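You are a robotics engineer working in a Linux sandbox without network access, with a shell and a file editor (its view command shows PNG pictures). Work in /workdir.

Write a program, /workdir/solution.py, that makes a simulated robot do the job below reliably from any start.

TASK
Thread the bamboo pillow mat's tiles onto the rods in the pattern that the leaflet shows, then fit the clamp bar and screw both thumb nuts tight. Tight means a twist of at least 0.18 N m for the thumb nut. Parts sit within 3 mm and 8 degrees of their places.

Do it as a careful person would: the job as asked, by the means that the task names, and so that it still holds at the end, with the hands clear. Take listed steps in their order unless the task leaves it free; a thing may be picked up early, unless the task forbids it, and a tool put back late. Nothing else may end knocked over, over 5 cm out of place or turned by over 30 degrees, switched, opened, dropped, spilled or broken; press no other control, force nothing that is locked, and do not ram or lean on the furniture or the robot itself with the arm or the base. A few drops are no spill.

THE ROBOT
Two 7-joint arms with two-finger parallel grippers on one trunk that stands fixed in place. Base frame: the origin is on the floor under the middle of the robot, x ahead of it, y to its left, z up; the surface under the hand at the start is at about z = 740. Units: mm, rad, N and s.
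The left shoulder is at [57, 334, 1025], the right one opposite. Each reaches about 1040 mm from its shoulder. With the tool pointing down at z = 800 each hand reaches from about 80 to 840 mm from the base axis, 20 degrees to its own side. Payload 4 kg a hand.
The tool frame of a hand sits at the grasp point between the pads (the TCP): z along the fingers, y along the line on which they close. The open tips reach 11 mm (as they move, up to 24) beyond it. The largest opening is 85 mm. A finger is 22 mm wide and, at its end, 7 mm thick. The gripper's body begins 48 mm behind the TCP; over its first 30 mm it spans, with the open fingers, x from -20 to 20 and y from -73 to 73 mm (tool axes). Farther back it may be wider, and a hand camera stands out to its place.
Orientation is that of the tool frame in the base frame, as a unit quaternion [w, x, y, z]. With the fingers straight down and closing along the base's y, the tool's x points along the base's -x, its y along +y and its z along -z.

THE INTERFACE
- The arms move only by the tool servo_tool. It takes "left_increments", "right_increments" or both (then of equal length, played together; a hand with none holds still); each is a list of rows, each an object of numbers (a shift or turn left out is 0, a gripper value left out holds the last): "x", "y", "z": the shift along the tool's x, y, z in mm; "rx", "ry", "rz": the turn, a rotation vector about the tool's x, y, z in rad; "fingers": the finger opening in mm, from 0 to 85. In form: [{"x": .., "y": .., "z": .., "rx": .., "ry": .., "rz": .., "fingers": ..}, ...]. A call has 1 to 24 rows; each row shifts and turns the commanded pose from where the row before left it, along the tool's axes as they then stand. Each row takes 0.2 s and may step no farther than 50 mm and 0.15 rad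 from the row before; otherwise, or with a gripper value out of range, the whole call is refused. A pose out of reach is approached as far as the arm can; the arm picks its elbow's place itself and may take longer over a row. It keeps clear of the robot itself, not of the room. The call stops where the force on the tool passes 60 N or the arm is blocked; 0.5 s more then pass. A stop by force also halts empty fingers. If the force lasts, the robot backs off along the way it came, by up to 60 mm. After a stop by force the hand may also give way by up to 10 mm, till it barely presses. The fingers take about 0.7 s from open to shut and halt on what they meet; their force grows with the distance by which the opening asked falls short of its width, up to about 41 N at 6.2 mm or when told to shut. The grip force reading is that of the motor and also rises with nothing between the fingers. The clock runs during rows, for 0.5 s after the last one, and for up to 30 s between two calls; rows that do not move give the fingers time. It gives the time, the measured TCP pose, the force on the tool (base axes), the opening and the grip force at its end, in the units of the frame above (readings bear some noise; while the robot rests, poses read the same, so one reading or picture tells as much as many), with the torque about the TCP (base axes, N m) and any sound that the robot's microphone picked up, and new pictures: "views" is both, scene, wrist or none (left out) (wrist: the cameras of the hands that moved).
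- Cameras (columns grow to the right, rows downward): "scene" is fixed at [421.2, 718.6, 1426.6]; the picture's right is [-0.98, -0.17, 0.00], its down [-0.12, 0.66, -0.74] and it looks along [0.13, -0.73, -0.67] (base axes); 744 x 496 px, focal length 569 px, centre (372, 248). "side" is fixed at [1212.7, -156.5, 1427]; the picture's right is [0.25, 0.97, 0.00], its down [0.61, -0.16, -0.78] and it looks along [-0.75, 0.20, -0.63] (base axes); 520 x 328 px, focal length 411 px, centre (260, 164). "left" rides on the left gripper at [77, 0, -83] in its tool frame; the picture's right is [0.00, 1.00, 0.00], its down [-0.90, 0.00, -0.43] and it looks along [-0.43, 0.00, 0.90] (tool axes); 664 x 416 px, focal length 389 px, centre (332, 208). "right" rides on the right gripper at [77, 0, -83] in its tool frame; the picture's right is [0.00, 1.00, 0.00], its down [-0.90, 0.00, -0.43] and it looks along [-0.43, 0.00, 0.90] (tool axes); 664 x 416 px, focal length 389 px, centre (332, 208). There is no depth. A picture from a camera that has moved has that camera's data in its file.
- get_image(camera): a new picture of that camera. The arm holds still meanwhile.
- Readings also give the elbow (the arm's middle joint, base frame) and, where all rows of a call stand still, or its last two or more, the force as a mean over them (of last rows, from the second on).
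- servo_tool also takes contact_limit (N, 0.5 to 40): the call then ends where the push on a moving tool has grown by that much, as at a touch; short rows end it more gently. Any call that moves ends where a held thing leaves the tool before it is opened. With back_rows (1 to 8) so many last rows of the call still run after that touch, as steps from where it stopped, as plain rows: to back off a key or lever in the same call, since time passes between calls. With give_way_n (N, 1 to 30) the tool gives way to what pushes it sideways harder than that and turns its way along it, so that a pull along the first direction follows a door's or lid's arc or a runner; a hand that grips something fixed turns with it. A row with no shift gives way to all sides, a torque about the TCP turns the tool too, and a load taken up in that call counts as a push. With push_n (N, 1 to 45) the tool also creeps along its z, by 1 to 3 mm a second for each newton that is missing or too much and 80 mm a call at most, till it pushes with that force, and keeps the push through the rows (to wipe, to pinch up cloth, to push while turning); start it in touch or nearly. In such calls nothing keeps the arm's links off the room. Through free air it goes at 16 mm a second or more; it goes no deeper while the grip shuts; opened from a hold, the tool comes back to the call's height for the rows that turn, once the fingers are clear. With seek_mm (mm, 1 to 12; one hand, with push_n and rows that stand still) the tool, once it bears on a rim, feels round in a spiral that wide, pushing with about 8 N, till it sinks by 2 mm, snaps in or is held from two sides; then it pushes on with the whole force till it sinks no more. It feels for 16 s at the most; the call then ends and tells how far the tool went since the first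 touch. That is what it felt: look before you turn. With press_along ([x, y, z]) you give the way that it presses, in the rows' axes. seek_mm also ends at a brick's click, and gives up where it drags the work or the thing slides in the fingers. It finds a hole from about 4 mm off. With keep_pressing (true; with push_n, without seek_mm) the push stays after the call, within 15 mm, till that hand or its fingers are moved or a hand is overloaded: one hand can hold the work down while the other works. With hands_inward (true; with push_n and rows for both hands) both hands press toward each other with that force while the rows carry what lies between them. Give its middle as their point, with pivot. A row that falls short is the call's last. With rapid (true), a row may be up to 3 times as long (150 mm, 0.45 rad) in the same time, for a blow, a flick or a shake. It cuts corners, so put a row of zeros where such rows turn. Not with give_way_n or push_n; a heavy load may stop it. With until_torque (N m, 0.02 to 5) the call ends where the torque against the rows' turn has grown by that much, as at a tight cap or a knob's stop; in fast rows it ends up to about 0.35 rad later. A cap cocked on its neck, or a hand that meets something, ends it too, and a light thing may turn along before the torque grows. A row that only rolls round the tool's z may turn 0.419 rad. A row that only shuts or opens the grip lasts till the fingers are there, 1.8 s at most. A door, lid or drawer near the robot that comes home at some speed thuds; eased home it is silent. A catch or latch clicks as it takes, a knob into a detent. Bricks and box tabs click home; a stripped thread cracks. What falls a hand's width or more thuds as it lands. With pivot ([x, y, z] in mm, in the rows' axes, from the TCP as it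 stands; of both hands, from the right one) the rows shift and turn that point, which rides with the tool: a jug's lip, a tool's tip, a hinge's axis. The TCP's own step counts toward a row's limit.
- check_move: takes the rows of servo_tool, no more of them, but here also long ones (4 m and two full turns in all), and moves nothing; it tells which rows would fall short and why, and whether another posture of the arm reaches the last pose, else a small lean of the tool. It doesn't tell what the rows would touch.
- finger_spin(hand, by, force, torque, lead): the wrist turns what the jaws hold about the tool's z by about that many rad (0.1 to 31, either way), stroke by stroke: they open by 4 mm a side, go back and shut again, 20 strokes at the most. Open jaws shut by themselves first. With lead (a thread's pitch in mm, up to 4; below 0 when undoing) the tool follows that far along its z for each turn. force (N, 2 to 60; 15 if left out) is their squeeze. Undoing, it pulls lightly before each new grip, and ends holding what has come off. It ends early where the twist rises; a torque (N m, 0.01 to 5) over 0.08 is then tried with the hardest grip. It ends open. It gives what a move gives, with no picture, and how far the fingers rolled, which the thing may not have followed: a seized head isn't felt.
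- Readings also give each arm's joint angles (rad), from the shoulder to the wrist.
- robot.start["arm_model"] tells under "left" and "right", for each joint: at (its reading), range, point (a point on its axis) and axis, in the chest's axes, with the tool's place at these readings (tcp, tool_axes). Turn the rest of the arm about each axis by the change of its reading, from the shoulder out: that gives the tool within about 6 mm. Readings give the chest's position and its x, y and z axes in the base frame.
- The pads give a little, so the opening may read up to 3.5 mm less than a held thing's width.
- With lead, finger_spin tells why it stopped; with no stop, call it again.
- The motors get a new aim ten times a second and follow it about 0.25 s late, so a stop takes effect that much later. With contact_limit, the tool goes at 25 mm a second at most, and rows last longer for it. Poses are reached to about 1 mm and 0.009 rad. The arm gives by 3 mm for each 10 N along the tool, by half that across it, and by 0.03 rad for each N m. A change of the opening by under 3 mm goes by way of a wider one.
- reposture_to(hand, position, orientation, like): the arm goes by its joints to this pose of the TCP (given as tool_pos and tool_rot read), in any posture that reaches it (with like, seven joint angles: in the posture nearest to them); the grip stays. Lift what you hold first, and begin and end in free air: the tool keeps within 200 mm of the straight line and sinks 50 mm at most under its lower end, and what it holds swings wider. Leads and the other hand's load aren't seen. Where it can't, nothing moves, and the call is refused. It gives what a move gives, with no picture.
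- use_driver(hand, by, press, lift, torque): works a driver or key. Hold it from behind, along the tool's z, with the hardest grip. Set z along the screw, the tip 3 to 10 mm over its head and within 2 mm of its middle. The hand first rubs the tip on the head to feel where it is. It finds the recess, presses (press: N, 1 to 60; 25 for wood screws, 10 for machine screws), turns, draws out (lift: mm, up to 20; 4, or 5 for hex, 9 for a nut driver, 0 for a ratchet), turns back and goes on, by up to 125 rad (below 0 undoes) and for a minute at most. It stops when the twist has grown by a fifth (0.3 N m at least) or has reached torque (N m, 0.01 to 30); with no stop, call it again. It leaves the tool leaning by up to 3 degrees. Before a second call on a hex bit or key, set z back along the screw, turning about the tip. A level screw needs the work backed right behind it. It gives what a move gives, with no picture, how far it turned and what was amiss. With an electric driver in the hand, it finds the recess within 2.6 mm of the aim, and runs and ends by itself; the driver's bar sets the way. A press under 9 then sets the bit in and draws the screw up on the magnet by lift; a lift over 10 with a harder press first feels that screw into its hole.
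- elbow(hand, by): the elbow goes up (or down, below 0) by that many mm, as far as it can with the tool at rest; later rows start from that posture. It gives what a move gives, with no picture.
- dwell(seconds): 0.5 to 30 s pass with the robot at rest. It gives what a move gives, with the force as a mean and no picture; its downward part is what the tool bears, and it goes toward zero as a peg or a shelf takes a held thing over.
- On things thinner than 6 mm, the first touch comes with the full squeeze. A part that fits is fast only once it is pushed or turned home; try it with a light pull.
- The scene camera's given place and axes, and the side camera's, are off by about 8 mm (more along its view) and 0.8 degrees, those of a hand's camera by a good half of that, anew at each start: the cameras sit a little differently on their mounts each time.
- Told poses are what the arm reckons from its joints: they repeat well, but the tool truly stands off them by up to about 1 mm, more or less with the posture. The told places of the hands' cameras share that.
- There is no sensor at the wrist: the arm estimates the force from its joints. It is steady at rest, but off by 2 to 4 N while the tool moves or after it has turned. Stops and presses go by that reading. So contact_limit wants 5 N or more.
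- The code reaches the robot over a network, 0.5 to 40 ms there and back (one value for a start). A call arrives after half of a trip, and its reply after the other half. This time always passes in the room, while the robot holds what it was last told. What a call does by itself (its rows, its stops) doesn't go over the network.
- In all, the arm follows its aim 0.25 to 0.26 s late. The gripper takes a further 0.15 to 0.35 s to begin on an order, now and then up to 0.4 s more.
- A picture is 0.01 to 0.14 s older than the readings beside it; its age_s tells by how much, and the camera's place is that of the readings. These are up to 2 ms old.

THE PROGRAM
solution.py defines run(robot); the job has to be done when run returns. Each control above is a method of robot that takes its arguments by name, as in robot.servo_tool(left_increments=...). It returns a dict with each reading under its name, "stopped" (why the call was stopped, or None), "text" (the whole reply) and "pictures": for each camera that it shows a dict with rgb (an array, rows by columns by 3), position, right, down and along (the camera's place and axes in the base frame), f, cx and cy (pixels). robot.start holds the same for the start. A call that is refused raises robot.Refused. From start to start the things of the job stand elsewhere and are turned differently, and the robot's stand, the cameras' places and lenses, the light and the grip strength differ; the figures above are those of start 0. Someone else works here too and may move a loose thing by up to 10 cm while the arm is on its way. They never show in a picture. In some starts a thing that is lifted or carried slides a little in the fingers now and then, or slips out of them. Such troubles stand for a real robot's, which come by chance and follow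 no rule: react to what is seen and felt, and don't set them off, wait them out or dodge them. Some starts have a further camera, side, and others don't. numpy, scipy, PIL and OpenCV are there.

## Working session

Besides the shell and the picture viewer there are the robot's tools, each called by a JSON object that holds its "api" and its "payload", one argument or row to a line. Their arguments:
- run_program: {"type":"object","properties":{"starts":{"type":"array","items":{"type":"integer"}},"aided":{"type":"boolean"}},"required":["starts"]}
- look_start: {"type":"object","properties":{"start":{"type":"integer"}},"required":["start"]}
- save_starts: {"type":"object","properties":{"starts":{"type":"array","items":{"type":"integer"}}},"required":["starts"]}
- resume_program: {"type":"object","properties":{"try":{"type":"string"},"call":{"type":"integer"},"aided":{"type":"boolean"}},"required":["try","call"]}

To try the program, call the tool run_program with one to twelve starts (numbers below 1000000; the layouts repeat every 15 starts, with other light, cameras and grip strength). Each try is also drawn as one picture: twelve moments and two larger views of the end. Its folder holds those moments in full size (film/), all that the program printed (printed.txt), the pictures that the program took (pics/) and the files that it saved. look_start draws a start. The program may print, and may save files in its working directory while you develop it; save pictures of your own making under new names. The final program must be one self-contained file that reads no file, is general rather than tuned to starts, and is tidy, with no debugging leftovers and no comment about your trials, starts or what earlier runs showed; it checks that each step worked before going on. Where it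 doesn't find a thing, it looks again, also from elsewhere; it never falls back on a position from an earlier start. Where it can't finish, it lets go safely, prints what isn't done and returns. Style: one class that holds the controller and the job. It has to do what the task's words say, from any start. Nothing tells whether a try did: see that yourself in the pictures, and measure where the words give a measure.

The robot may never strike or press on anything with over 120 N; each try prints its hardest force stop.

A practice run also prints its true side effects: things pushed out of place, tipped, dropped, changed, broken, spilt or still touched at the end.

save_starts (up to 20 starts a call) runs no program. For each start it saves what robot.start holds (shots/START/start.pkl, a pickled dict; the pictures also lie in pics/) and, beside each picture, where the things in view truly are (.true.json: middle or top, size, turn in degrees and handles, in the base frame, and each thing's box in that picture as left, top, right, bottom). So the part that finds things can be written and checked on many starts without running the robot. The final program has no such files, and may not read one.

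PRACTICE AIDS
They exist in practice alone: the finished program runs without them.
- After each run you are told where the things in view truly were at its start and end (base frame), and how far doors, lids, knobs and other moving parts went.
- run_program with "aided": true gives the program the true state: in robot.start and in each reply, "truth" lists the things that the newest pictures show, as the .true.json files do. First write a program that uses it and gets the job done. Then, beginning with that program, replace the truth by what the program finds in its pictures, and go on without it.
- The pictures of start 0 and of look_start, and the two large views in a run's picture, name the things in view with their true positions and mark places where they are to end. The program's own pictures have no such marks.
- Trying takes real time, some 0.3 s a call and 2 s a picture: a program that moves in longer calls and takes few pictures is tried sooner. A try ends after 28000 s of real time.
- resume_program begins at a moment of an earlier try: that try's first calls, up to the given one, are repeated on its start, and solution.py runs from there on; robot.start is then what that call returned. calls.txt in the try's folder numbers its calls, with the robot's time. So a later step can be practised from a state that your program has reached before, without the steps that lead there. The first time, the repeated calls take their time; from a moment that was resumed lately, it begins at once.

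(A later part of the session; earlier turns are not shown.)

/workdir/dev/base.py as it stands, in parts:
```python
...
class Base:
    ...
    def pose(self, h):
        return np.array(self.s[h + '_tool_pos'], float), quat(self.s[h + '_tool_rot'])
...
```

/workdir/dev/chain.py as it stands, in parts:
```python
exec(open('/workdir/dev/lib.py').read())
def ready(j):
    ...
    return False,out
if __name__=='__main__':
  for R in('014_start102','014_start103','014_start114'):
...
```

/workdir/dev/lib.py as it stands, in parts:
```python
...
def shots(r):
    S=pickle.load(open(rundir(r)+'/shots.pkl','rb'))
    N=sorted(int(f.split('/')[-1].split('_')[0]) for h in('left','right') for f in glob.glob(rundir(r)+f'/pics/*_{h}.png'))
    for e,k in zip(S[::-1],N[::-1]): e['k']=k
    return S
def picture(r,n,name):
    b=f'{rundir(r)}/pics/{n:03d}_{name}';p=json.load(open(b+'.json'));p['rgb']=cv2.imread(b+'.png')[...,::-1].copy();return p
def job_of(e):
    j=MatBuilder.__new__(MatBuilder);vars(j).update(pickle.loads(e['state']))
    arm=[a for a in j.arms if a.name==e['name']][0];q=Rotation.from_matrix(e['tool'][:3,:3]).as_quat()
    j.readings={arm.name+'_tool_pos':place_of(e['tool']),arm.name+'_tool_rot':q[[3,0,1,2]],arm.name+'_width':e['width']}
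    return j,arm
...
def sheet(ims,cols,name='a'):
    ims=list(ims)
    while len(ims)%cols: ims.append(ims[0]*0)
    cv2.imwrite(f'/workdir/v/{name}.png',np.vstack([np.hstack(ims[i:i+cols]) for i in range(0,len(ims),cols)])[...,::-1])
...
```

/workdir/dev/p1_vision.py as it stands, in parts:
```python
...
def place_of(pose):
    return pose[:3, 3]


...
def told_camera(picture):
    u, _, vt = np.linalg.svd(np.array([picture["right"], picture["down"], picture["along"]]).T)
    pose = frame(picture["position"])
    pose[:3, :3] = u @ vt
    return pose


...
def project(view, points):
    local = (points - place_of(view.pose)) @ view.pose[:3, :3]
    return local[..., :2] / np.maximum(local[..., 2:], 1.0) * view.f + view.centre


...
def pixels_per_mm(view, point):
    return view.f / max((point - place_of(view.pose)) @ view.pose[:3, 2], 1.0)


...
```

View /workdir/runs/015_start1/film.png

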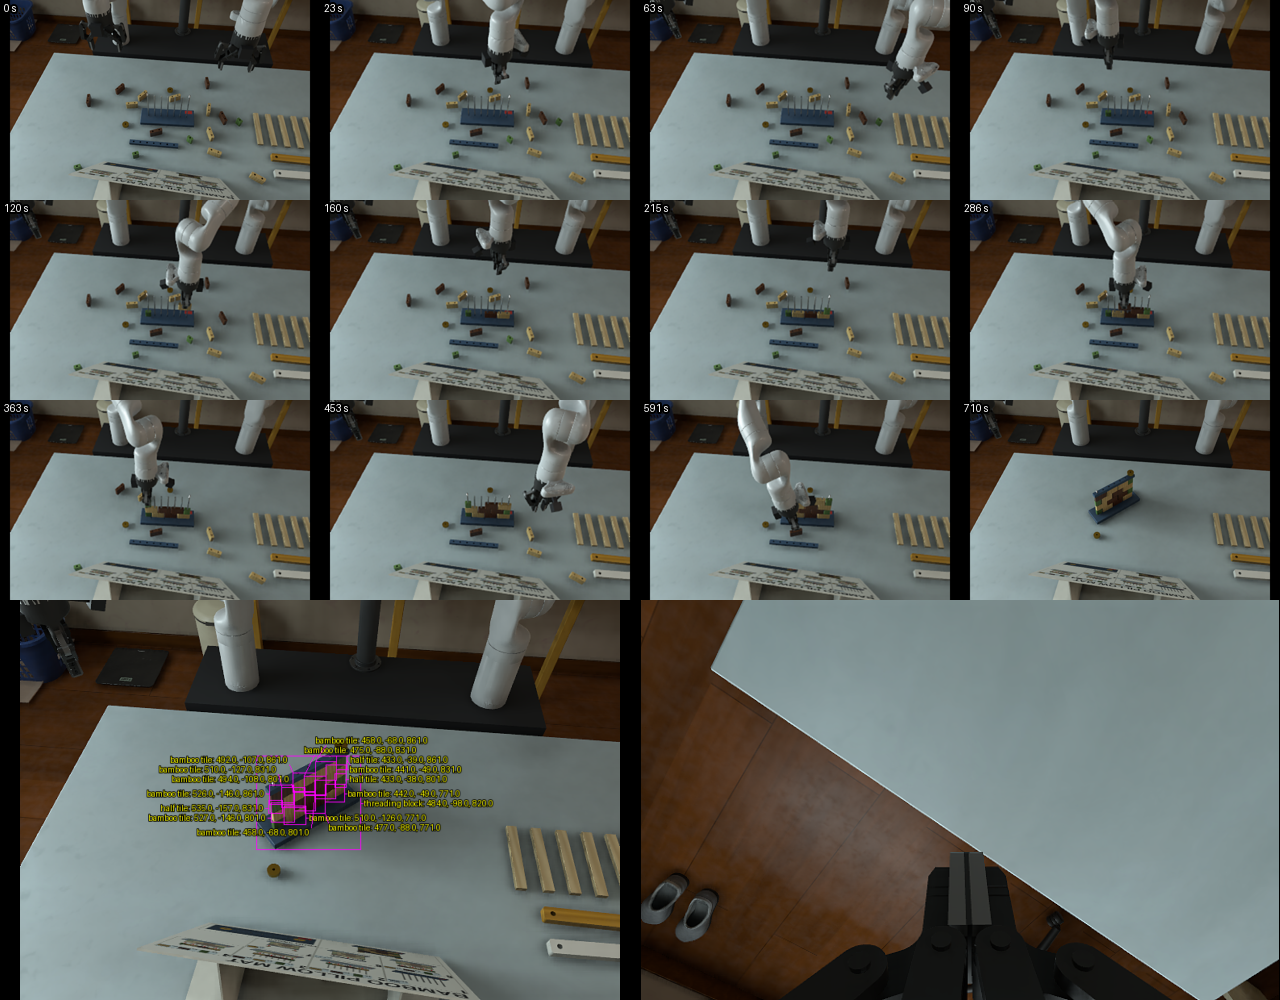

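```bash
cd /workdir && for s in 150 152 157 160 163 164; do python3 dev/brief.py 015_start$s | sed -E 's/ DROP:[0-9]+\/[0-9]*/ X/g; s/ LOAD\([^)]*\)/ L/g; s/ line_up:None seated:False//g; s/ seek\[[^]]*\]/ sk/g; s/ off//g; s/^(## [^ ]+)[^|]*/\1/' | cut -c1-1700; done
```

```text
## 015_start150| [31]g R X R | [68]l R L | [80]d R X line_up:None | [90]l R T926 sk | [103]g L-0.20 | [116]d L | [129]d L X L | [163]l L X L | [196]g L0.35 | [208]l L | [222]d L | [234]l L | [246]g R-0.55+relay X sd o o L-0.55+relay o L sd L | [286]l R o*4 X o line_up:None o*6 seated:False o R-0.55+relay o*5ff o T936 go:False sd o T938 go:False sd o T935 go:False sd*3 unwind:None go:False o*6 L-0.55+relay sd L | [368]l L-0.55+relay pick:False search:False NOPLAN*5 o NOPLAN o NOPLAN NOPLAN o NOPLAN o L-0.55+relay L-0.55+relay search:{part L-0.55+relay pick:False L-0.55+relay pick:False L-0.55+relay pick:False L-0.55+relay pick:False L-0.55+relay pick:False search:False NOPLAN*5 o NOPLAN o NOPLAN NOPLAN o NOPLAN o NOPLAN*4 o NOPLAN o NOPLAN o NOPLAN o NOPLAN o NOPLAN o NOPLAN o NOPLAN o NOPLAN o NOPLAN o NOPLAN o NOPLAN o NOPLAN o NOPLAN o NOPLAN o NOPLAN*3 o NOPLAN o NOPLAN NOPLAN o NOPLAN o NOPLAN*4 o NOPLAN o NOPLAN o NOPLAN o NOPLAN o NOPLAN o NOPLAN o NOPLAN o NOPLAN o NOPLAN o NOPLAN o NOPLAN o NOPLAN o NOPLAN o NOPLAN o NOPLAN*3 o NOPLAN o NOPLAN NOPLAN o NOPLAN o NOPLAN*4 o NOPLAN o NOPLAN o o NOPLAN o o NOPLAN o NOPLAN o NOPLAN o NOPLAN o NOPLAN o NOPLAN o NOPLAN o NOPLAN o NOPLAN o NOPLAN o NOPLAN search:None o | END  by the red mark', 'the other thumb nut'] t 1578.4 real 3921
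## 015_start152| [32]g R X L | [74]l L X R | [111]d R X R T928 sk | [148]l R | [160]g L | [173]d L X L | [208]d L0.35 X L0.50 | [253]l L | [265]g R+relay sd R T938 sk | [293]l R L | [305]d R-0.55+relay L T761 sd R | [331]l L0.20 X L | [367]g R+relay sd R-0.55+relay T762 sd R | [408]l R | [420]l L0.20 T929 sk | [434]d R+relay X sd R-0.55+relay sd R T939 sk | [474]b R0.35s0.25 X R-0.20+relay T772 sd R pick:False R | [541]n R X line_up:None start_nut:False R pick:False L sk h153.8 start_nut:True | [588]n R0.80+relay X STOP(the held thing left the ) go:False sd o R0.80+relay STOP(the held thing left the ) go:False sd o R sk h153.5 start_nut:True | END  [] t 1442.3 real 3776
## 015_start157| [33]g L X search:False L T940 sk | [88]l L X L | [122]d L X L | [156]l L | [169]g L X search:False R0.50 | [223]d L | [236]d L | [249]l L | [262]g R-0.55+relay X sd search:False L+relay sd search:False L-0.55+relay sd search:False L | [389]l L X L | [427]d R0.20 | [440]l R0.35 | [453]g NOPLAN*77 search:None | END  by the red mark', 'the other thumb nut'] t 1321.4 real 3266
## 015_start160| [32]g L | [44]l L | [57]d L X L | [105]l L | [117]g L X R L T941 sk | [169]d R X R | [202]d L X L | [236]l L X R | [271]g R0.20 X L-0.55+relay sd L | [318]l R X R | [354]d L X L | [390]l R0.50 X R-0.35s-0.50 T927 sk | [427]g L-0.55+relay X sd R-0.55+relay sd R L T941 sk | [466]l R-0.55+relay X sd R-0.55+relay sd R | [511]l L-0.55+relay sd L | [537]d R-0.55+relay pick:False R-0.55+relay sd R | [570]b R X NOPLAN*76
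  File "solution.py", line 1688, in run
  File "solution.py", line 1726, in experiment
  File "solution.py", line 1511, in run
  File "solution.py", line 1707, in install
  File "solution.py", line 1651, in install
  File "solution.py", line 1488, in install
  File "solution.py", line 1663, in wrapped
  File "solution.py", line 1083, in search
  File "solution.py", line 1002, in shoot_at
  File "solution.py", line 922, in travel
  File "solution.py", line 1663, in wrapped
  File "solution.py", line 933, in go
  File "solution.py", line 882, in play
  File "solution.py", line 1715, in servo
  File "solution.py", line 1600, in servo
    raise SystemError('real time is up')
SystemError: real time is up
## 015_start163| [33]g R | [46]l R X R T941 sk | [87]d R | [100]l R X R | [141]g R X R | [184]d L0.20 X L0.20 T925 sk | [223]d L+relay X sd L-0.55+relay L sd R | [260]l R T940 | [273]g R-0.20 | [286]l R X search:False L0.20 | [340]d L+relay X sd L-0.55+relay sd R | [379]l R+relay sd search:False R | [431]g R-0.55 X R-0.20+relay sd R | [478]l R0.80+relay sd search:False R | [528]l NOPLAN*44 L+relay L+relay search:{part L+relay pick:False L+relay pick:False L+relay T814 pick:False L+relay T813 pick:False L+relay pick:False search:False NOPLAN*77 search:None | END  by the red mark', 'the other thumb nut'] t 1894.8 real 4625
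## 015_start164| [33]g R X R L | [67]l R X R | [104]d R X line_up:None | [113]l R T851 | [127]g R X R T939 | [174]d R X R | [210]d R0.50 X R0.35s-0.25 | [243]l R X R0.20 | [290]g R0.20 X search:False R-0.20 T940 sk | [344]l R0.35 L T938 sk T908 | [360]d L0.20+relay sd R | [386]l R-0.55 | [401]g NOPLAN*77 search:None | END  by the red mark', 'the other thumb nut'] t 1108.7 real 2803
```

```bash
cd /workdir && cat > /tmp/v1.py <<'E'
exec(open('/workdir/dev/lib.py').read())
def best(R,pt,n0,count=2,half=75,tags=None):
    C=[]
    for e in shots(R):
        if e['n']<n0 or (tags and e['tag'] not in tags): continue
        j,arm=job_of(e);pic=picture(R,e['k'],e['name']);v=Record(pose=told_camera(pic)@arm.mount,f=pic['f'],centre=np.array([pic['cx'],pic['cy']])-.5)
        px=project(v,np.array(pt,float))
        if 80<px[0]<580 and 50<px[1]<260: C.append((pixels_per_mm(v,np.array(pt,float)),e['k'],px,pic,e['n']))
    C.sort(key=lambda c:-c[0]);out=[]
    for s,k,px,pic,n in C[:count*2:2] if len(C)>count*2 else C[:count]:
        r=int(half*s);u,w=px.astype(int);im=np.pad(pic['rgb'],((r,r),(r,r),(0,0)))[w:w+2*r,u:u+2*r]
        im=cv2.resize((255*(im/255)**.7).astype(np.uint8),(300,300),interpolation=cv2.INTER_CUBIC);cv2.putText(im,f'{R[9:]} n{n} k{k}',(3,14),0,.45,(255,0,255));out.append(im)
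    return out
if __name__=='__main__':
    ims=best('015_start150',(501,221,746),368,tags=('pick',))+best('015_start157',(601,172,771),453)+best('015_start163',(569,-164,771),528)+best('015_start163',(664,-290,755),528)
    ims+=best('015_start160',(549,3,800),580,half=140)+best('015_start164',(648,-240,800),401,half=140)
    sheet(ims,4)
    for R in('015_start150','015_start160','015_start163','015_start164'):
        j,a=job_of(shots(R)[-1]);print(R,[(p.kind,place_of(p.pose).round(),p.pose[2,:3].round(),p.misses) for p in j.parts])
E
python3 /tmp/v1.py | sed 's/array//g'
```

```text
015_start150 [('bar', ([665.,  84., 741.]), ([ 0., -0.,  1.]), 0), ('nut', ([ 382., -259.,  740.]), ([ 0., -0.,  1.]), 0), ('nut', ([486., 265., 740.]), ([-0., -0.,  1.]), 0), ('dark', ([485., 219., 746.]), ([0., 1., 0.]), 0)]
015_start160 [('nut', ([687., 177., 740.]), ([ 0., -0.,  1.]), 0), ('bar', ([607., -33., 741.]), ([ 0., -0.,  1.]), 0), ('nut', ([ 422., -144.,  740.]), ([ 0., -0.,  1.]), 0)]
015_start163 [('bar', ([601., -32., 741.]), ([-0., -0.,  1.]), 0), ('nut', ([ 580., -384.,  740.]), ([-0.,  0.,  1.]), 0), ('dark', ([ 663., -291.,  739.]), ([ 0., -0.,  1.]), 0), ('nut', ([857., 153., 740.]), ([ 0., -0.,  1.]), 0)]
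015_start164 [('bar', ([ 760., -106.,  741.]), ([-0., -0.,  1.]), 0), ('nut', ([761., 225., 740.]), ([0., 0., 1.]), 0), ('nut', ([ 504., -305.,  740.]), ([0., 0., 1.]), 0), ('light', ([481.,  14., 747.]), ([-0.,  1.,  0.]), 0), ('light', ([531., -72., 747.]), ([-0.,  1., -0.]), 0), ('dark', ([ 708., -210.,  745.]), ([-0.,  1., -0.]), 0)]
```

View /workdir/v/a.png

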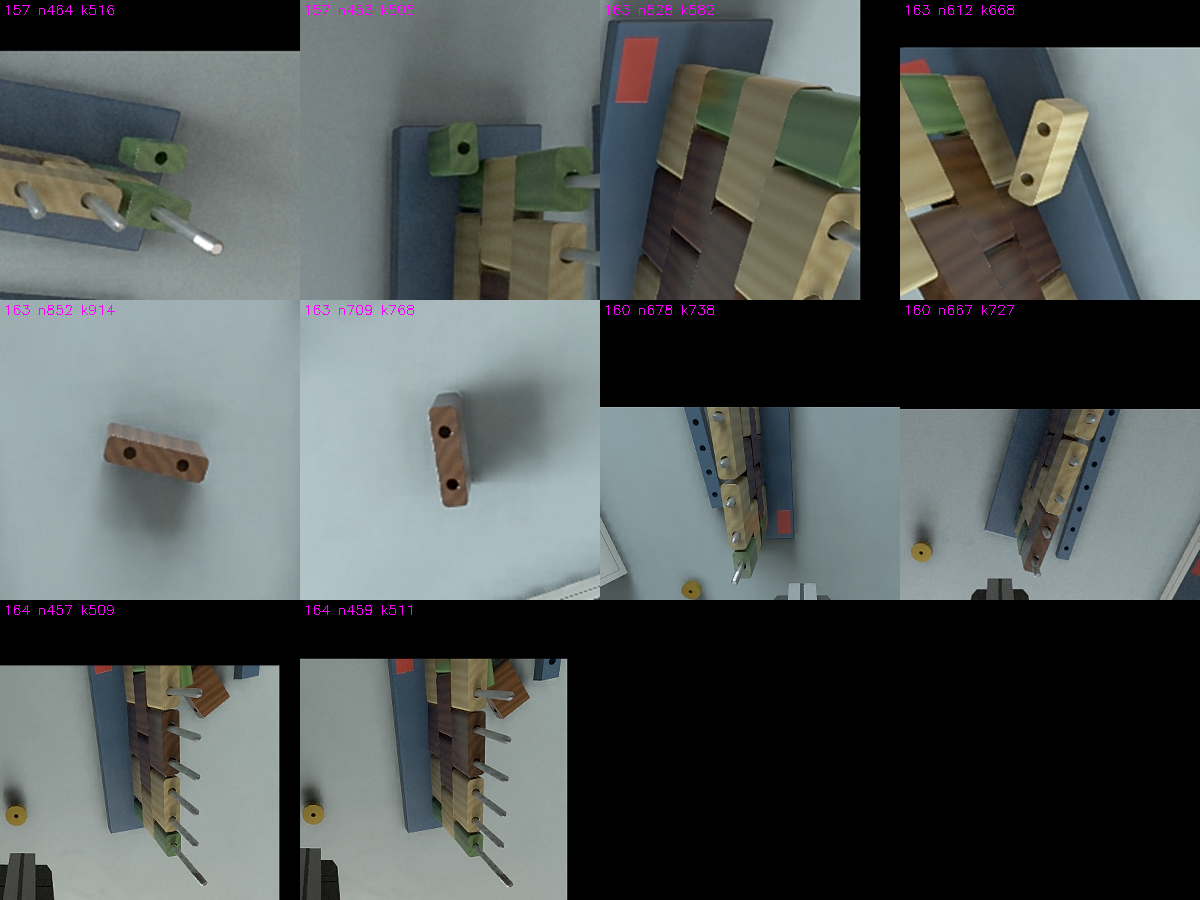

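```bash
cd /workdir && cat dev/p2_job.py
```

```text
# ---------------------------------------------------------------- grips and places

SAFE = TABLE + ROD_TOPS.max() + 20
HOVER = 50.0
PLAY = 10.0
TILTS = (0, 0.2, -0.2, 0.35, -0.35, 0.5, -0.55, 0.65, 0.8, 0.95)
SKEWS = (0, 0.25, -0.25, 0.5, -0.5)
CAMERA = np.array([77.0, 0, -83])
HOME_JOINTS = [-0.2, 0.5, -0.7, 1.45, 0.3, 1.4, 2.5]
LEAD, NUT_START = 0.8, 153.0
TWIST_WANTED, TWIST_LEAST = 0.4, 0.27
WRIST_GIVE = 0.03


class Stuck(Exception):
    """The job cannot go on."""


def make_slots():
    """The places of all parts on the block, in the order of the work."""
    slots = []
    for row, kinds in enumerate(PATTERN):
        spans = np.array([len(PARTS[kind].holes) for kind in kinds])
        middles = RODS[0] + PITCH * (np.cumsum(spans) - (spans + 1) / 2)
        for k in np.argsort(spans, kind="stable"):
            slots.append(Record(kind=kinds[k], x=middles[k], z=BASE + row * PARTS[kinds[k]].size[2],
                                name=f"tile {k + 1} of row {row + 1}"))
    top = slots[-1].z + PARTS["light"].size[2]
    slots.append(Record(kind="bar", x=0.0, z=top, name="the clamp bar"))
    for x, name in ((RODS[0], "the thumb nut by the red mark"), (RODS[-1], "the other thumb nut")):
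        slots.append(Record(kind="nut", x=x, z=top + PARTS["bar"].size[2], name=name))
    for slot in slots:
        slot.done = False
    return slots


def upright(pose):
    return pose[2, 2] > 0.9


def grips(part):
    """Ways to take a part as it lies. A slender one can be taken askew: the pads then turn it square."""
    shape, corners = PARTS[part.kind], placed(part.pose, grid(*bounds(part.kind)))
    height = np.ptp(corners[:, 2]) - shape.hub * (part.pose[2, 2] < -0.9)
    depth = 14 if height > 20 else 5.5 if part.kind == "bar" and not upright(part.pose) else 10
    across = [(np.arctan2(axis[0], -axis[1]), width) for axis, width in zip(part.pose[:3, :3].T, shape.size)
              if abs(axis[2]) < 0.3]
    if part.kind == "nut" and abs(part.pose[2, 2]) > 0.9:
        sides = [(*across[0], turn, 0) for turn in np.arange(12) * PI / 12]
    else:
        length = max(width for _, width in across)
        sides = [(heading, width, skew, skew) for (heading, width), skew in product(across, SKEWS)
                 if width < 60 and (skew == 0 or length > 3 * width)]
    for (heading, width, turn, skew), back, tilt in product(sides, (0, PI), TILTS):
        corner = 0.0 if height > 20 else -6 * np.clip(tilt / 0.3, -1, 1)
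        level = max(height - depth, 2.5 + (11 - abs(corner)) * abs(np.sin(tilt)))
        anchor = np.append(corners[:, :2].mean(0), corners[:, 2].min() + level)
        square, tool = (pointing_down(anchor, heading + back + extra, tilt) @ frame((-corner, 0, -fingertip(width)))
                        for extra in (0, turn))
        yield Record(part=part, tool=tool, tilt=tilt, skew=skew, width=width, held=inv(square) @ part.pose,
                     opening=width + 48 * abs(skew) + PLAY)


def same_grip(a, b):
    holes = a.held[:3, 2] @ b.held[:3, 2]
    return ((a.tilt, a.skew, a.width) == (b.tilt, b.skew, b.width)
            and (holes if a.part.kind == "nut" else abs(holes)) > 0.9
            and norm(rotation_of(a.tool @ inv(b.tool))) < (0.14 if a.part.kind == "nut" else 0.3))


def righting(part):
    """Ways to set a part down so that it ends upright, or nearer to that.

    Each gives its pose as it is let go, its pose at rest and how far the fingers open. The bar
    is leant past its balance, and a nut that is upside down first goes onto its rim.
    """
    level = np.eye(4)
    if part.kind == "bar" and not upright(part.pose):
        edge_at = bounds("bar")[0, 1] * Y
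        return [(frame(edge_at, 0.77 * X) @ frame(-edge_at), level, PLAY / 2)]
    if part.kind != "nut":
        return [(level, level, PLAY), (upside_down(part.kind), level, PLAY)]
    return [(pose, pose, PLAY) for pose in (fallen_poses("nut") if part.pose[2, 2] < -0.9 else [level])]


def as_it_lies(part):
    poses = [np.eye(4), upside_down(part.kind)] + fallen_poses(part.kind)
    pose = max(poses, key=lambda pose: pose[2, :3] @ part.pose[2, :3])
    return [(pose, pose, PLAY)]


def as_row(step):
    return dict(zip(("x", "y", "z", "rx", "ry", "rz"), map(float, np.r_[place_of(step), rotation_of(step)])))


def sweep(start, goal, turning):
    """Even steps between two tool poses, with the heading turned by the given angle."""
    shift = place_of(goal) - place_of(start)
    lean = rotation_of(frame(rotation=-turning * UP) @ goal @ inv(start))
    count = int(max(norm(shift) / 42, np.hypot(turning, norm(lean)) / 0.135)) + 1
    return [shifted(shifted(start, share * shift, share * lean), 0, share * turning * UP)
            for share in np.linspace(0, 1, count + 1)]


def in_range(arm, tool):
    """The pose, moved toward the shoulder or away from it as far as the arm asks."""
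    outward = unit((placed(tool, -HAND * UP) - arm.shoulder) * [1, 1, 0])
    for _ in range(80):
        way = int(too_near(arm, tool)) - int(too_far(arm, tool))
        if not way:
            break
        tool = shifted(tool, 4 * way * outward)
    return tool


def headroom(tool, opening, load):
    """How far the hand and its load are above the height at which they pass over the rods."""
    low = lowest(tool, opening)
    if load:
        low = min(low, placed(tool @ load.held, grid(*bounds(load.kind)))[:, 2].min())
    return low - SAFE


def column(arm, tool, opening, load=None):
    """The way from a pose up to the height of travel."""
    rise = max(-headroom(tool, opening, load), 0)
    heights = np.linspace(0, rise, 1 + int(np.ceil(rise / 28)))
    return [tool] + [in_range(arm, shifted(tool, height * UP)) for height in heights[1:]]


def room(tool, opening, load, points):
    """The least distance of the hand, and of its load's core, from the points."""
    gap = clearance(tool, hand_boxes(opening), points)
    return min(gap, clearance(tool @ load.held, core(load.kind)[None], points)) if load else gap


def grip_room(arm, grip, points):
    """How much room the hand has as it takes a part, or sets it down, and lifts it."""
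    load = Record(kind=grip.part.kind, held=grip.held)
    own = placed(grip.tool @ grip.held, body(load.kind))
    if lowest(grip.tool, grip.width) < TABLE + 0.5 or clearance(grip.tool, hand_boxes(grip.opening), own) < 2:
        return 0.0
    way = column(arm, grip.tool, grip.opening, load)
    return min([room(way[0], grip.opening, load if grip.skew else None, points)]
               + [room(tool, grip.opening, load, points) for tool in way[1:]])


def setting_down(grip, way, at, yaw):
    """How the hand stands as it sets a gripped part on the table in one of the ways of righting()."""
    (pose, rest, play), ground = way, standing(at, yaw)
    part = Record(kind=grip.part.kind, pose=ground @ rest, score=1.5, misses=0)
    return Record(part=part, pose=ground @ pose, tool=ground @ pose @ inv(grip.held), held=grip.held,
                  width=grip.width, opening=grip.width + play, skew=0)


def possible(grip, ways):
    """Those ways of setting a part down in which the hand comes from above and stays off the table."""
    tools = [setting_down(grip, way, (0, 0), 0).tool for way in ways]
    return [way for way, tool in zip(ways, tools) if tool[2, 2] < -0.4 and lowest(tool, grip.width) > TABLE + 0.5]


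def reachable(arm, tool):
    return within_reach(arm, tool) and within_reach(arm, shifted(tool, HOVER * UP))


def over(arm, slot, held, turned, height):
    """The tool's pose that has a held part's underside at a height over its place."""
    return arm.block @ frame((slot.x, 0, height), turned * UP) @ inv(held)


class MatBuilder:
    """Finds the parts with the hand cameras and builds the mat, one arm at a time."""

    def __init__(self, robot):
        self.robot = robot
        self.readings = robot.start
        self.arms = [self.make_arm("left", 1), self.make_arm("right", -1)]
        self.active = None
        self.slots = make_slots()
        self.block = self.leaflet = None
        self.parts = []

    def make_arm(self, name, side):
        start = self.robot.start
        joints = start["arm_model"][name]["point"]
        shoulder = np.append(joints[0][:2], joints[1][2]) @ np.array(start["chest axes"]) + start["chest position"]
        arm = Record(name=name, side=side, shoulder=shoulder, mount=np.eye(4), table_colour=None, block=None,
                     opening=85.0, load=None, parked=False)
        arm.aim = self.measured(arm)
        return arm

    # ------------------------------------------------------------ moving

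    def reading(self, arm, name):
        return self.readings[f"{arm.name}_{name}"]

    def measured(self, arm):
        w, x, y, z = self.reading(arm, "tool_rot")
        return frame(self.reading(arm, "tool_pos"), Rotation.from_quat([x, y, z, w]).as_rotvec())

    def servo(self, arm, rows, aim, **options):
        """Plays rows and tells if the hand got to the aim; the next rows count from where it is."""
        self.readings = self.robot.servo_tool(**{f"{arm.name}_increments": rows}, **options)
        pose = self.measured(arm)
        turn = rotation_of(pose @ inv(aim))
        arrived = not self.readings["stopped"] and apart(pose, aim) < 7 and norm(turn) < 0.03
        arm.aim = shifted(pose, 0, -0.7 * turn) if arrived else pose
        return arrived

    def play(self, arm, poses, step=48.0, turn=0.145, opening=None, **options):
        """Moves through the poses; tells whether the hand got to the last."""
        poses = list(poses)
        while poses:
            path = [arm.aim]
            while poses and len(path) < 24:
                steps = between(path[-1], poses[0], step, turn)
                if len(path) + len(steps) <= 24:
                    poses.pop(0)
                path += steps[:24 - len(path)]
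            rows = [as_row(inv(a) @ b) for a, b in zip(path, path[1:])] + [{}]
            if opening is not None:
                rows[0]["fingers"] = arm.opening = float(opening)
                opening = None
            if not self.servo(arm, rows, path[-1], **options):
                return False
        return True

    def feel(self, arm, poses, step=5.0, limit=8):
        """Moves slowly and stops at a touch."""
        return self.play(arm, poses, step, contact_limit=limit)

    def fingers(self, arm, opening):
        self.servo(arm, [{"fingers": float(opening)}], arm.aim)
        arm.opening = max(self.reading(arm, "width"), opening)

    def holding(self, arm):
        """Whether the hand still has its load; a load that is gone is forgotten."""
        if arm.load and not -5 < self.reading(arm, "width") - arm.load.width < 2.5:
            arm.load = None
        return arm.load is not None

    def crossing(self, arm, start, goal):
        """The way at the height of travel; it keeps off the leaflet and the end of the wrist's roll."""
        angles = self.reading(arm, "joint angles")
        turning = wrap(heading_of(goal) - heading_of(start))
        rolls = [posture(arm, pose).roll + PI * (angles[5] < 0) for pose in sweep(start, goal, turning)]
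        roll = np.unwrap([arm.side * angles[6]] + rolls)[-1]
        if abs(roll) > PI + 0.1:
            turning += 2 * PI * np.sign(roll)
        for limit in (np.inf, 750, 680, 610, 540):
            a, b = (shifted(pose, min(limit - pose[0, 3], 0) * X) for pose in (start, goal))
            way = [in_range(arm, shifted(pose, max(-headroom(pose, arm.opening, arm.load), 0) * UP))
                   for pose in sweep(a, b, turning)]
            if all(room(pose, arm.opening, arm.load, self.leaflet_points()) > 20 for pose in way):
                break
        return way

    def travel(self, arm, goal, opening=None):
        """Goes up, across and down to a pose, the other arm out of the way; tells if it got there."""
        for other in self.arms:
            if other is not arm and not other.parked:
                self.park(other)
        self.active, arm.parked = arm, False
        return self.go(arm, goal, opening)

    def go(self, arm, goal, opening=None):
        loaded = self.holding(arm)
        for attempt in range(3):
            if attempt == 2 or self.reading(arm, "joint angles")[1] < 0:
                self.unwind(arm)
            rise = column(arm, arm.aim, arm.opening, arm.load)
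            fall = column(arm, goal, arm.opening if opening is None else opening, arm.load)[::-1]
            way = self.crossing(arm, rise[-1], fall[0]) + fall[:1]
            if opening is None:
                arrived = self.play(arm, rise + way)
            else:
                arrived = self.play(arm, rise[1:]) and self.play(arm, way, opening=opening)
            if arrived:
                return self.feel(arm, fall[1:], 45, limit=10)
            if loaded and not self.holding(arm):
                break
        return False

    def unwind(self, arm):
        """Takes an arm that has twisted itself up to a plain posture with the elbow up."""
        top = column(arm, arm.aim, arm.opening, arm.load)[-1]
        self.play(arm, [top, in_range(arm, shifted(top, 80 * UP + min(600 - top[0, 3], 0) * X))])
        try:
            self.readings = self.robot.reposture_to(hand=arm.name, position=[490, 280 * arm.side, 1060],
                                                    orientation=[0, 0, 1, 0], like=HOME_JOINTS)
        except self.robot.Refused:
            return
        arm.aim = self.measured(arm)

    def park(self, arm):
        arm.parked = self.go(arm, pointing_down((410, 540 * arm.side, 1040), PI + 0.9 * arm.side))

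    # ------------------------------------------------------------ what stands in the way

    def leaflet_points(self):
        return np.empty((0, 3)) if self.leaflet is None else placed(self.leaflet, LEAFLET)

    def rod_points(self):
        return placed(self.block, np.vstack([grid((x, 0, BASE), (x, 0, top), 4) for x, top in zip(RODS, ROD_TOPS)]))

    def fixtures(self):
        """The block, the parts on it and the leaflet, as convex bodies."""
        bodies = [placed(self.block, grid(*BLOCK))]
        bodies += [placed(self.block @ frame((slot.x, 0, slot.z)), grid(*bounds(slot.kind)))
                   for slot in self.slots if slot.done]
        return bodies + ([] if self.leaflet is None else [placed(self.leaflet, on_board(grid(*BOARD)))])

    def obstacles(self, but=None):
        mat = grid((RODS[0] - 12, -6.5, BASE), (RODS[-1] + 12, 6.5, ROD_TOPS.min()), 8)
        loose = [placed(part.pose, grid(*bounds(part.kind), 6)) for part in self.parts if part is not but]
        return np.vstack([placed(self.block, np.r_[grid(*BLOCK, 9), mat]), self.rod_points(),
                          self.leaflet_points(), *loose])

    # ------------------------------------------------------------ looking

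    def shoot(self, arm):
        picture = self.robot.get_image(camera=arm.name)["pictures"][arm.name]
        return Record(arm=arm, picture=picture, tool=self.measured(arm), width=self.reading(arm, "width"))
< truncated lines 327-566 >
...t for part in self.parts if part.kind == slot.kind], {}
        points = {id(part): self.obstacles(part) for part in parts}
        direct, indirect, rooms = self.direct_grips(slot, parts, known), self.reachable_grips(parts), {}
        for least, (choice, ways) in product((7.0, 3.0, 1.5), ((direct, None), (indirect, righting),
                                                               (indirect, as_it_lies))):
            for grip in choice:
                if id(grip) not in rooms:
                    rooms[id(grip)] = grip_room(grip.arm, grip, points[id(grip.part)])
                if rooms[id(grip)] > least:
                    grip.spot = ways and self.relay_spot(slot, grip, ways(grip.part), known)
                    if grip.spot or not ways:
                        return grip
        return None

    def longest_stroke(self, slot):
        """The arm, grip and first heading with which a nut can be turned farthest at one go."""
        rods, board = placed(self.block, np.c_[RODS, 0 * RODS, ROD_TOPS][[0, -1]]), self.leaflet_points()
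        strokes = []
        for arm, grip in product(self.arms, grips(Record(kind="nut", pose=np.eye(4)))):
            if abs(wrap(heading_of(grip.tool))) > 0.1:
                continue
            run = []
            for turned in np.arange(0, -4 * PI, -PI / 12):
                tools = [over(arm, slot, grip.held, turned, height) for height in (slot.z, SAFE - TABLE)]
                free = all(within_reach(arm, tool) and abs(posture(arm, tool).roll) < 2.75
                           and room(tool, grip.opening, None, board) > 18
                           and room(tool, grip.width, None, rods) > 8 for tool in tools)
                run = run + [turned] if free else []
                if len(run) > 2 and len(run) % 2:
                    angle = run[0] - run[-1]
                    strokes.append(Record(arm=arm, grip=grip, turned=run[0], angle=angle,
                                          worth=angle * (1 - abs(grip.tilt) / 2) + 0.3 * (arm is self.active)))
        if not strokes:
            raise Stuck(f"{slot.name} is out of reach")
        return max(strokes, key=lambda stroke: stroke.worth)

    # ------------------------------------------------------------ handling

    def pick(self, plan):
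        """Looks at the part from close by, and takes it if it is still as planned."""
        arm, kind = plan.arm, plan.part.kind
        plan.part.misses += 1
        if not self.travel(arm, shifted(plan.tool, HOVER * UP), plan.opening):
            return False
        view = self.look(arm)
        self.parts = [part for part in self.parts if part is not plan.part]
        self.note(view)
        near = [part for part in self.parts if part.kind == kind and apart(part.pose, plan.part.pose) < 20]
        part = near[0] if near else confirm(view, kind, plan.part.pose, (10, 7, 5, 3, 2))
        if not part:
            return False
        self.parts = [other for other in self.parts if other is not part] + [part]
        part.misses = plan.part.misses
        grip = next((grip for grip in grips(part) if same_grip(grip, plan)), None)
        if not grip or grip_room(arm, grip, self.obstacles(part)) < 1:
            return False
        if not self.feel(arm, [shifted(grip.tool, 30 * UP), grip.tool]):
            return False
        self.fingers(arm, 0)
        arm.load = Record(kind=kind, held=plan.held, width=grip.width)
        if not self.holding(arm):
            self.fingers(arm, grip.opening)
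            return False
        self.parts = [other for other in self.parts if other is not part]
        return True

    def let_go(self, arm):
        self.fingers(arm, arm.load.width + PLAY)
        arm.load = None

    def set_down(self, arm, spot):
        """Sets the held part on the table and draws the fingers back from it."""
        if not (self.travel(arm, shifted(spot.pose @ inv(arm.load.held), HOVER * UP)) and self.holding(arm)):
            return
        self.measure_load(arm, self.look(arm))
        tool = spot.pose @ inv(arm.load.held)
        if self.feel(arm, [shifted(tool, 6 * UP)]):
            self.feel(arm, [shifted(tool, -1.2 * UP)], 1.5, limit=6)
        if self.holding(arm):
            self.fingers(arm, spot.opening)
            arm.load = None
            self.play(arm, [arm.aim @ frame((0, 0, -18))], 4)
            self.parts.append(spot.part)

    def put_aside(self, arm):
        """Sets a part that is still in the hand on a free place, or lets it go just above the table."""
        for _ in range(2):
            if self.holding(arm):
                part = Record(kind=arm.load.kind, pose=arm.aim @ arm.load.held)
                grip = Record(arm=arm, part=part, **vars(arm.load))
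                spot = next(self.free_spots(grip, as_it_lies(part)), None)
                if spot:
                    self.set_down(arm, spot)
        if self.holding(arm):
            points = self.obstacles()[:, :2]
            at = max(grid((380, 0), (620, 300), 40) * (1, arm.side),
                     key=lambda at: norm(points - at, axis=1).min())
            tool = pointing_down((*at, TABLE + fingertip(arm.opening) + 2), PI)
            if self.travel(arm, shifted(tool, HOVER * UP)):
                self.feel(arm, [tool], 2, limit=6)
            if self.holding(arm):
                self.let_go(arm)

    def load_height(self, arm):
        return (self.measured(arm) @ arm.load.held)[2, 3] - TABLE

    def line_up(self, arm, slot):
        """Brings the held part over its rods, by pictures that show both; gives the way to go on."""
        block_found = False
        for _ in range(6):
            way = self.holding(arm) and self.delivery(arm, slot, arm.load.held, arm.load.width)
            if not way:
                return None
            if not self.travel(arm, over(arm, slot, arm.load.held, way.turned, SAFE - TABLE + 1)):
                continue
            view = self.look(arm)
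            if not self.holding(arm) or not self.measure_load(arm, view):
                return None
            if not self.measure_block(arm, view) and not block_found:
                self.find_block(arm)
                block_found = True
                continue
            goal = over(arm, slot, arm.load.held, way.turned, SAFE - TABLE + 1)
            if apart(goal, arm.aim) < 5 and norm(rotation_of(goal @ inv(arm.aim))) < 0.05:
                return way
        return None

    def seek(self, arm):
        """Presses the held part down lightly and feels round till its hole takes the rod."""
        self.servo(arm, [{}, {}], arm.aim, push_n=6, seek_mm=4, press_along=(-arm.aim[2, :3]).tolist())

    def thread(self, arm, slot):
        """Lowers the held part onto its rods as far as the hand can follow, and lets it go."""
        tips = ROD_TOPS[abs(RODS - slot.x) < PARTS[slot.kind].size[0] / 2]
        for _ in range(4):
            way = self.line_up(arm, slot)
            if not way:
                return
            above, entered = (over(arm, slot, arm.load.held, way.turned, height)
                              for height in (tips.max() + 3, tips.min() - 10))
            level = shifted(above, (arm.aim[2, 3] - above[2, 3]) * UP)
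            path = [level] + between(level, above, 5) + between(above, entered, 2)
            if not self.feel(arm, path, limit=7) and self.holding(arm):
                self.seek(arm)
            if self.holding(arm) and self.load_height(arm) < tips.min() - 5:
                low = shifted(arm.aim, (way.height - self.load_height(arm)) * UP)
                if not self.feel(arm, [low]):
                    self.feel(arm, [low], limit=12)
                if self.holding(arm) and self.load_height(arm) < max(way.height + 4, tips.min() - 25):
                    self.let_go(arm)
                    return

    def seated(self, arm, slot):
        """Checks from the side that a part of the right colour is down in its place."""
        low, high = bounds(slot.kind) + [[2, 1.5, 0], [-2, -1.5, 0]]
        top, colour = grid((*low[:2], high[2]), high), PARTS[slot.kind].colour
        for view in self.mat_views(arm):
            seen, inside, _ = cover(view, placed(arm.block @ frame((slot.x, 0, slot.z)), top), view.masks[colour])
            if seen > 0.4 and inside > 0.55:
                slot.done = True
                self.note(view)
                break
        return slot.done

    # ------------------------------------------------------------ the nuts

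    def screw(self, arm, angle, step, **options):
        """Turns the held nut clockwise along its thread, by so much in each row."""
        centre = place_of(arm.aim @ arm.load.held)
        poses = [frame(centre - LEAD * turn / (2 * PI) * UP, -turn * UP) @ frame(-centre) @ arm.aim
                 for turn in np.linspace(0, angle, 1 + int(np.ceil(angle / step)))[1:]]
        return self.play(arm, poses, turn=1.01 * step, **options)

    def start_nut(self, arm, slot):
        """Feels the held nut onto the end of its rod, and lets it go there."""
        for _ in range(4):
            way = self.line_up(arm, slot)
            if not way:
                return False
            self.feel(arm, [over(arm, slot, arm.load.held, way.turned, ROD_TOPS.max() + 2)])
            self.seek(arm)
            if not self.holding(arm):
                return False
            if abs(self.load_height(arm) - NUT_START) < 3.5:
                self.screw(arm, 0.5, 0.1)
                self.let_go(arm)
                return True
        return False

    def twist(self, arm):
        """The torque on the hand about the upright through its load."""
        lever = place_of(arm.aim) - place_of(arm.aim @ arm.load.held)
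        return self.reading(arm, "wrist_torque")[2] + np.cross(lever / 1000, self.reading(arm, "contact_force"))[2]

    def release_twist(self, arm):
        """Opens the fingers; gives the twist that was on the nut, by the torque and by the wrist's spring."""
        twist, pose = self.twist(arm), self.measured(arm)
        self.fingers(arm, arm.load.width + PLAY)
        spring = rotation_of(pose @ inv(self.measured(arm)))[2]
        return (twist - self.twist(arm) + spring / WRIST_GIVE) / 2

    def tighten(self, arm, angle):
        """Turns the nut in small steps till it resists or forces the pads apart; tells if it is tight."""
        slack, narrowest, tight = self.twist(arm), self.reading(arm, "width"), False
        for _ in range(int(angle / 0.05)):
            self.screw(arm, 0.05, 0.05)
            narrowest = min(narrowest, self.reading(arm, "width"))
            if self.twist(arm) - slack > TWIST_WANTED or self.reading(arm, "width") > narrowest + 0.5:
                tight = self.release_twist(arm) > TWIST_LEAST
                if tight:
                    break
                slack = self.twist(arm)
                self.fingers(arm, 0)
                narrowest = self.reading(arm, "width")
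        self.let_go(arm)
        return tight

    def measure_nut(self, arm, slot):
        """Where the fingers are to take the nut, in the block's frame; its rod may stand a little off."""
        view = self.look(arm)
        self.measure_block(arm, view)
        fits = [fit(view, MODELS["nut"], arm.block @ frame((slot.x, 0, z)), (0.7, 0.7, 3, 0.005, 0.005, 0.001))
                for z in np.linspace(slot.z, NUT_START, 3)]
        found = max(fits, key=lambda result: result.score)
        x, y, _ = place_of(inv(arm.block) @ found.pose) if found.score > 0.55 else (slot.x, 0, 0)
        return x, y, slot.z + 1.5

    def grip_nut(self, slot, stroke, opening):
        """Closes the fingers on the nut on its rod; tells whether it is there."""
        arm, grip = stroke.arm, stroke.grip
        for lift in (0, 15, 30):
            if not self.travel(arm, over(arm, slot, grip.held, stroke.turned, SAFE - TABLE - 2 + lift), grip.opening):
                continue
            nut = frame(self.measure_nut(arm, slot), stroke.turned * UP)
            if self.feel(arm, [arm.block @ nut @ inv(grip.held)]):
                self.fingers(arm, opening)
                arm.load = Record(kind="nut", held=grip.held, width=grip.width)
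                if self.holding(arm) and self.reading(arm, "width") > opening + 0.8:
                    return True
                arm.load = None
                self.fingers(arm, grip.opening)
        return False

    def fasten(self, slot):
        """Runs the nut down its rod stroke by stroke in a light grip, and tightens it in a hard one."""
        stroke = self.longest_stroke(slot)
        arm = stroke.arm
        for gap in [NUT_START - slot.z] + 5 * [LEAD]:
            for _ in range(int(np.ceil(2 * PI * gap / LEAD / stroke.angle))):
                if not self.grip_nut(slot, stroke, stroke.grip.width - 3):
                    return False
                self.screw(arm, stroke.angle, 0.24, rapid=True)
                self.let_go(arm)
            if not self.grip_nut(slot, stroke, 0):
                return False
            slot.done = self.tighten(arm, min(stroke.angle, 1.6))
            if slot.done:
                return True
        raise Stuck(f"{slot.name} does not get tight")

    # ------------------------------------------------------------ the job

    def install(self, slot):
        """Fetches a part of the right kind and fits it, anew if it is lost on the way."""
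        for _ in range(16):
            plan = self.plan(slot)
            if plan is None:
                if not self.search(lambda: self.plan(slot), place_of(self.active.aim)):
                    raise Stuck(f"no part for {slot.name} can be found and taken")
                continue
            arm = plan.arm
            if self.pick(plan):
                if plan.spot:
                    self.set_down(arm, plan.spot)
                elif slot.kind == "nut":
                    if self.start_nut(arm, slot) and self.fasten(slot):
                        return
                else:
                    self.thread(arm, slot)
                    if not self.holding(arm) and self.seated(arm, slot):
                        return
                self.put_aside(arm)
            self.search(lambda: slot.kind not in self.missing(), place_of(arm.aim), 10)
        raise Stuck(f"{slot.name} could not be fitted")

    def run(self):
        try:
            self.survey()
            self.search(lambda: self.leaflet is not None and not self.missing(), place_of(self.block))
            for slot in self.slots:
                self.install(slot)
        except (Stuck, self.robot.Refused) as trouble:
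            print(f"Stopped: {trouble}.")
        for arm in self.arms:
            self.put_aside(arm)
            self.park(arm)
        left = [slot.name for slot in self.slots if not slot.done]
        print("Not done: " + ", ".join(left) + "." if left else "The mat is built and both nuts are tight.")


def run(robot):
    MatBuilder(robot).run()
```

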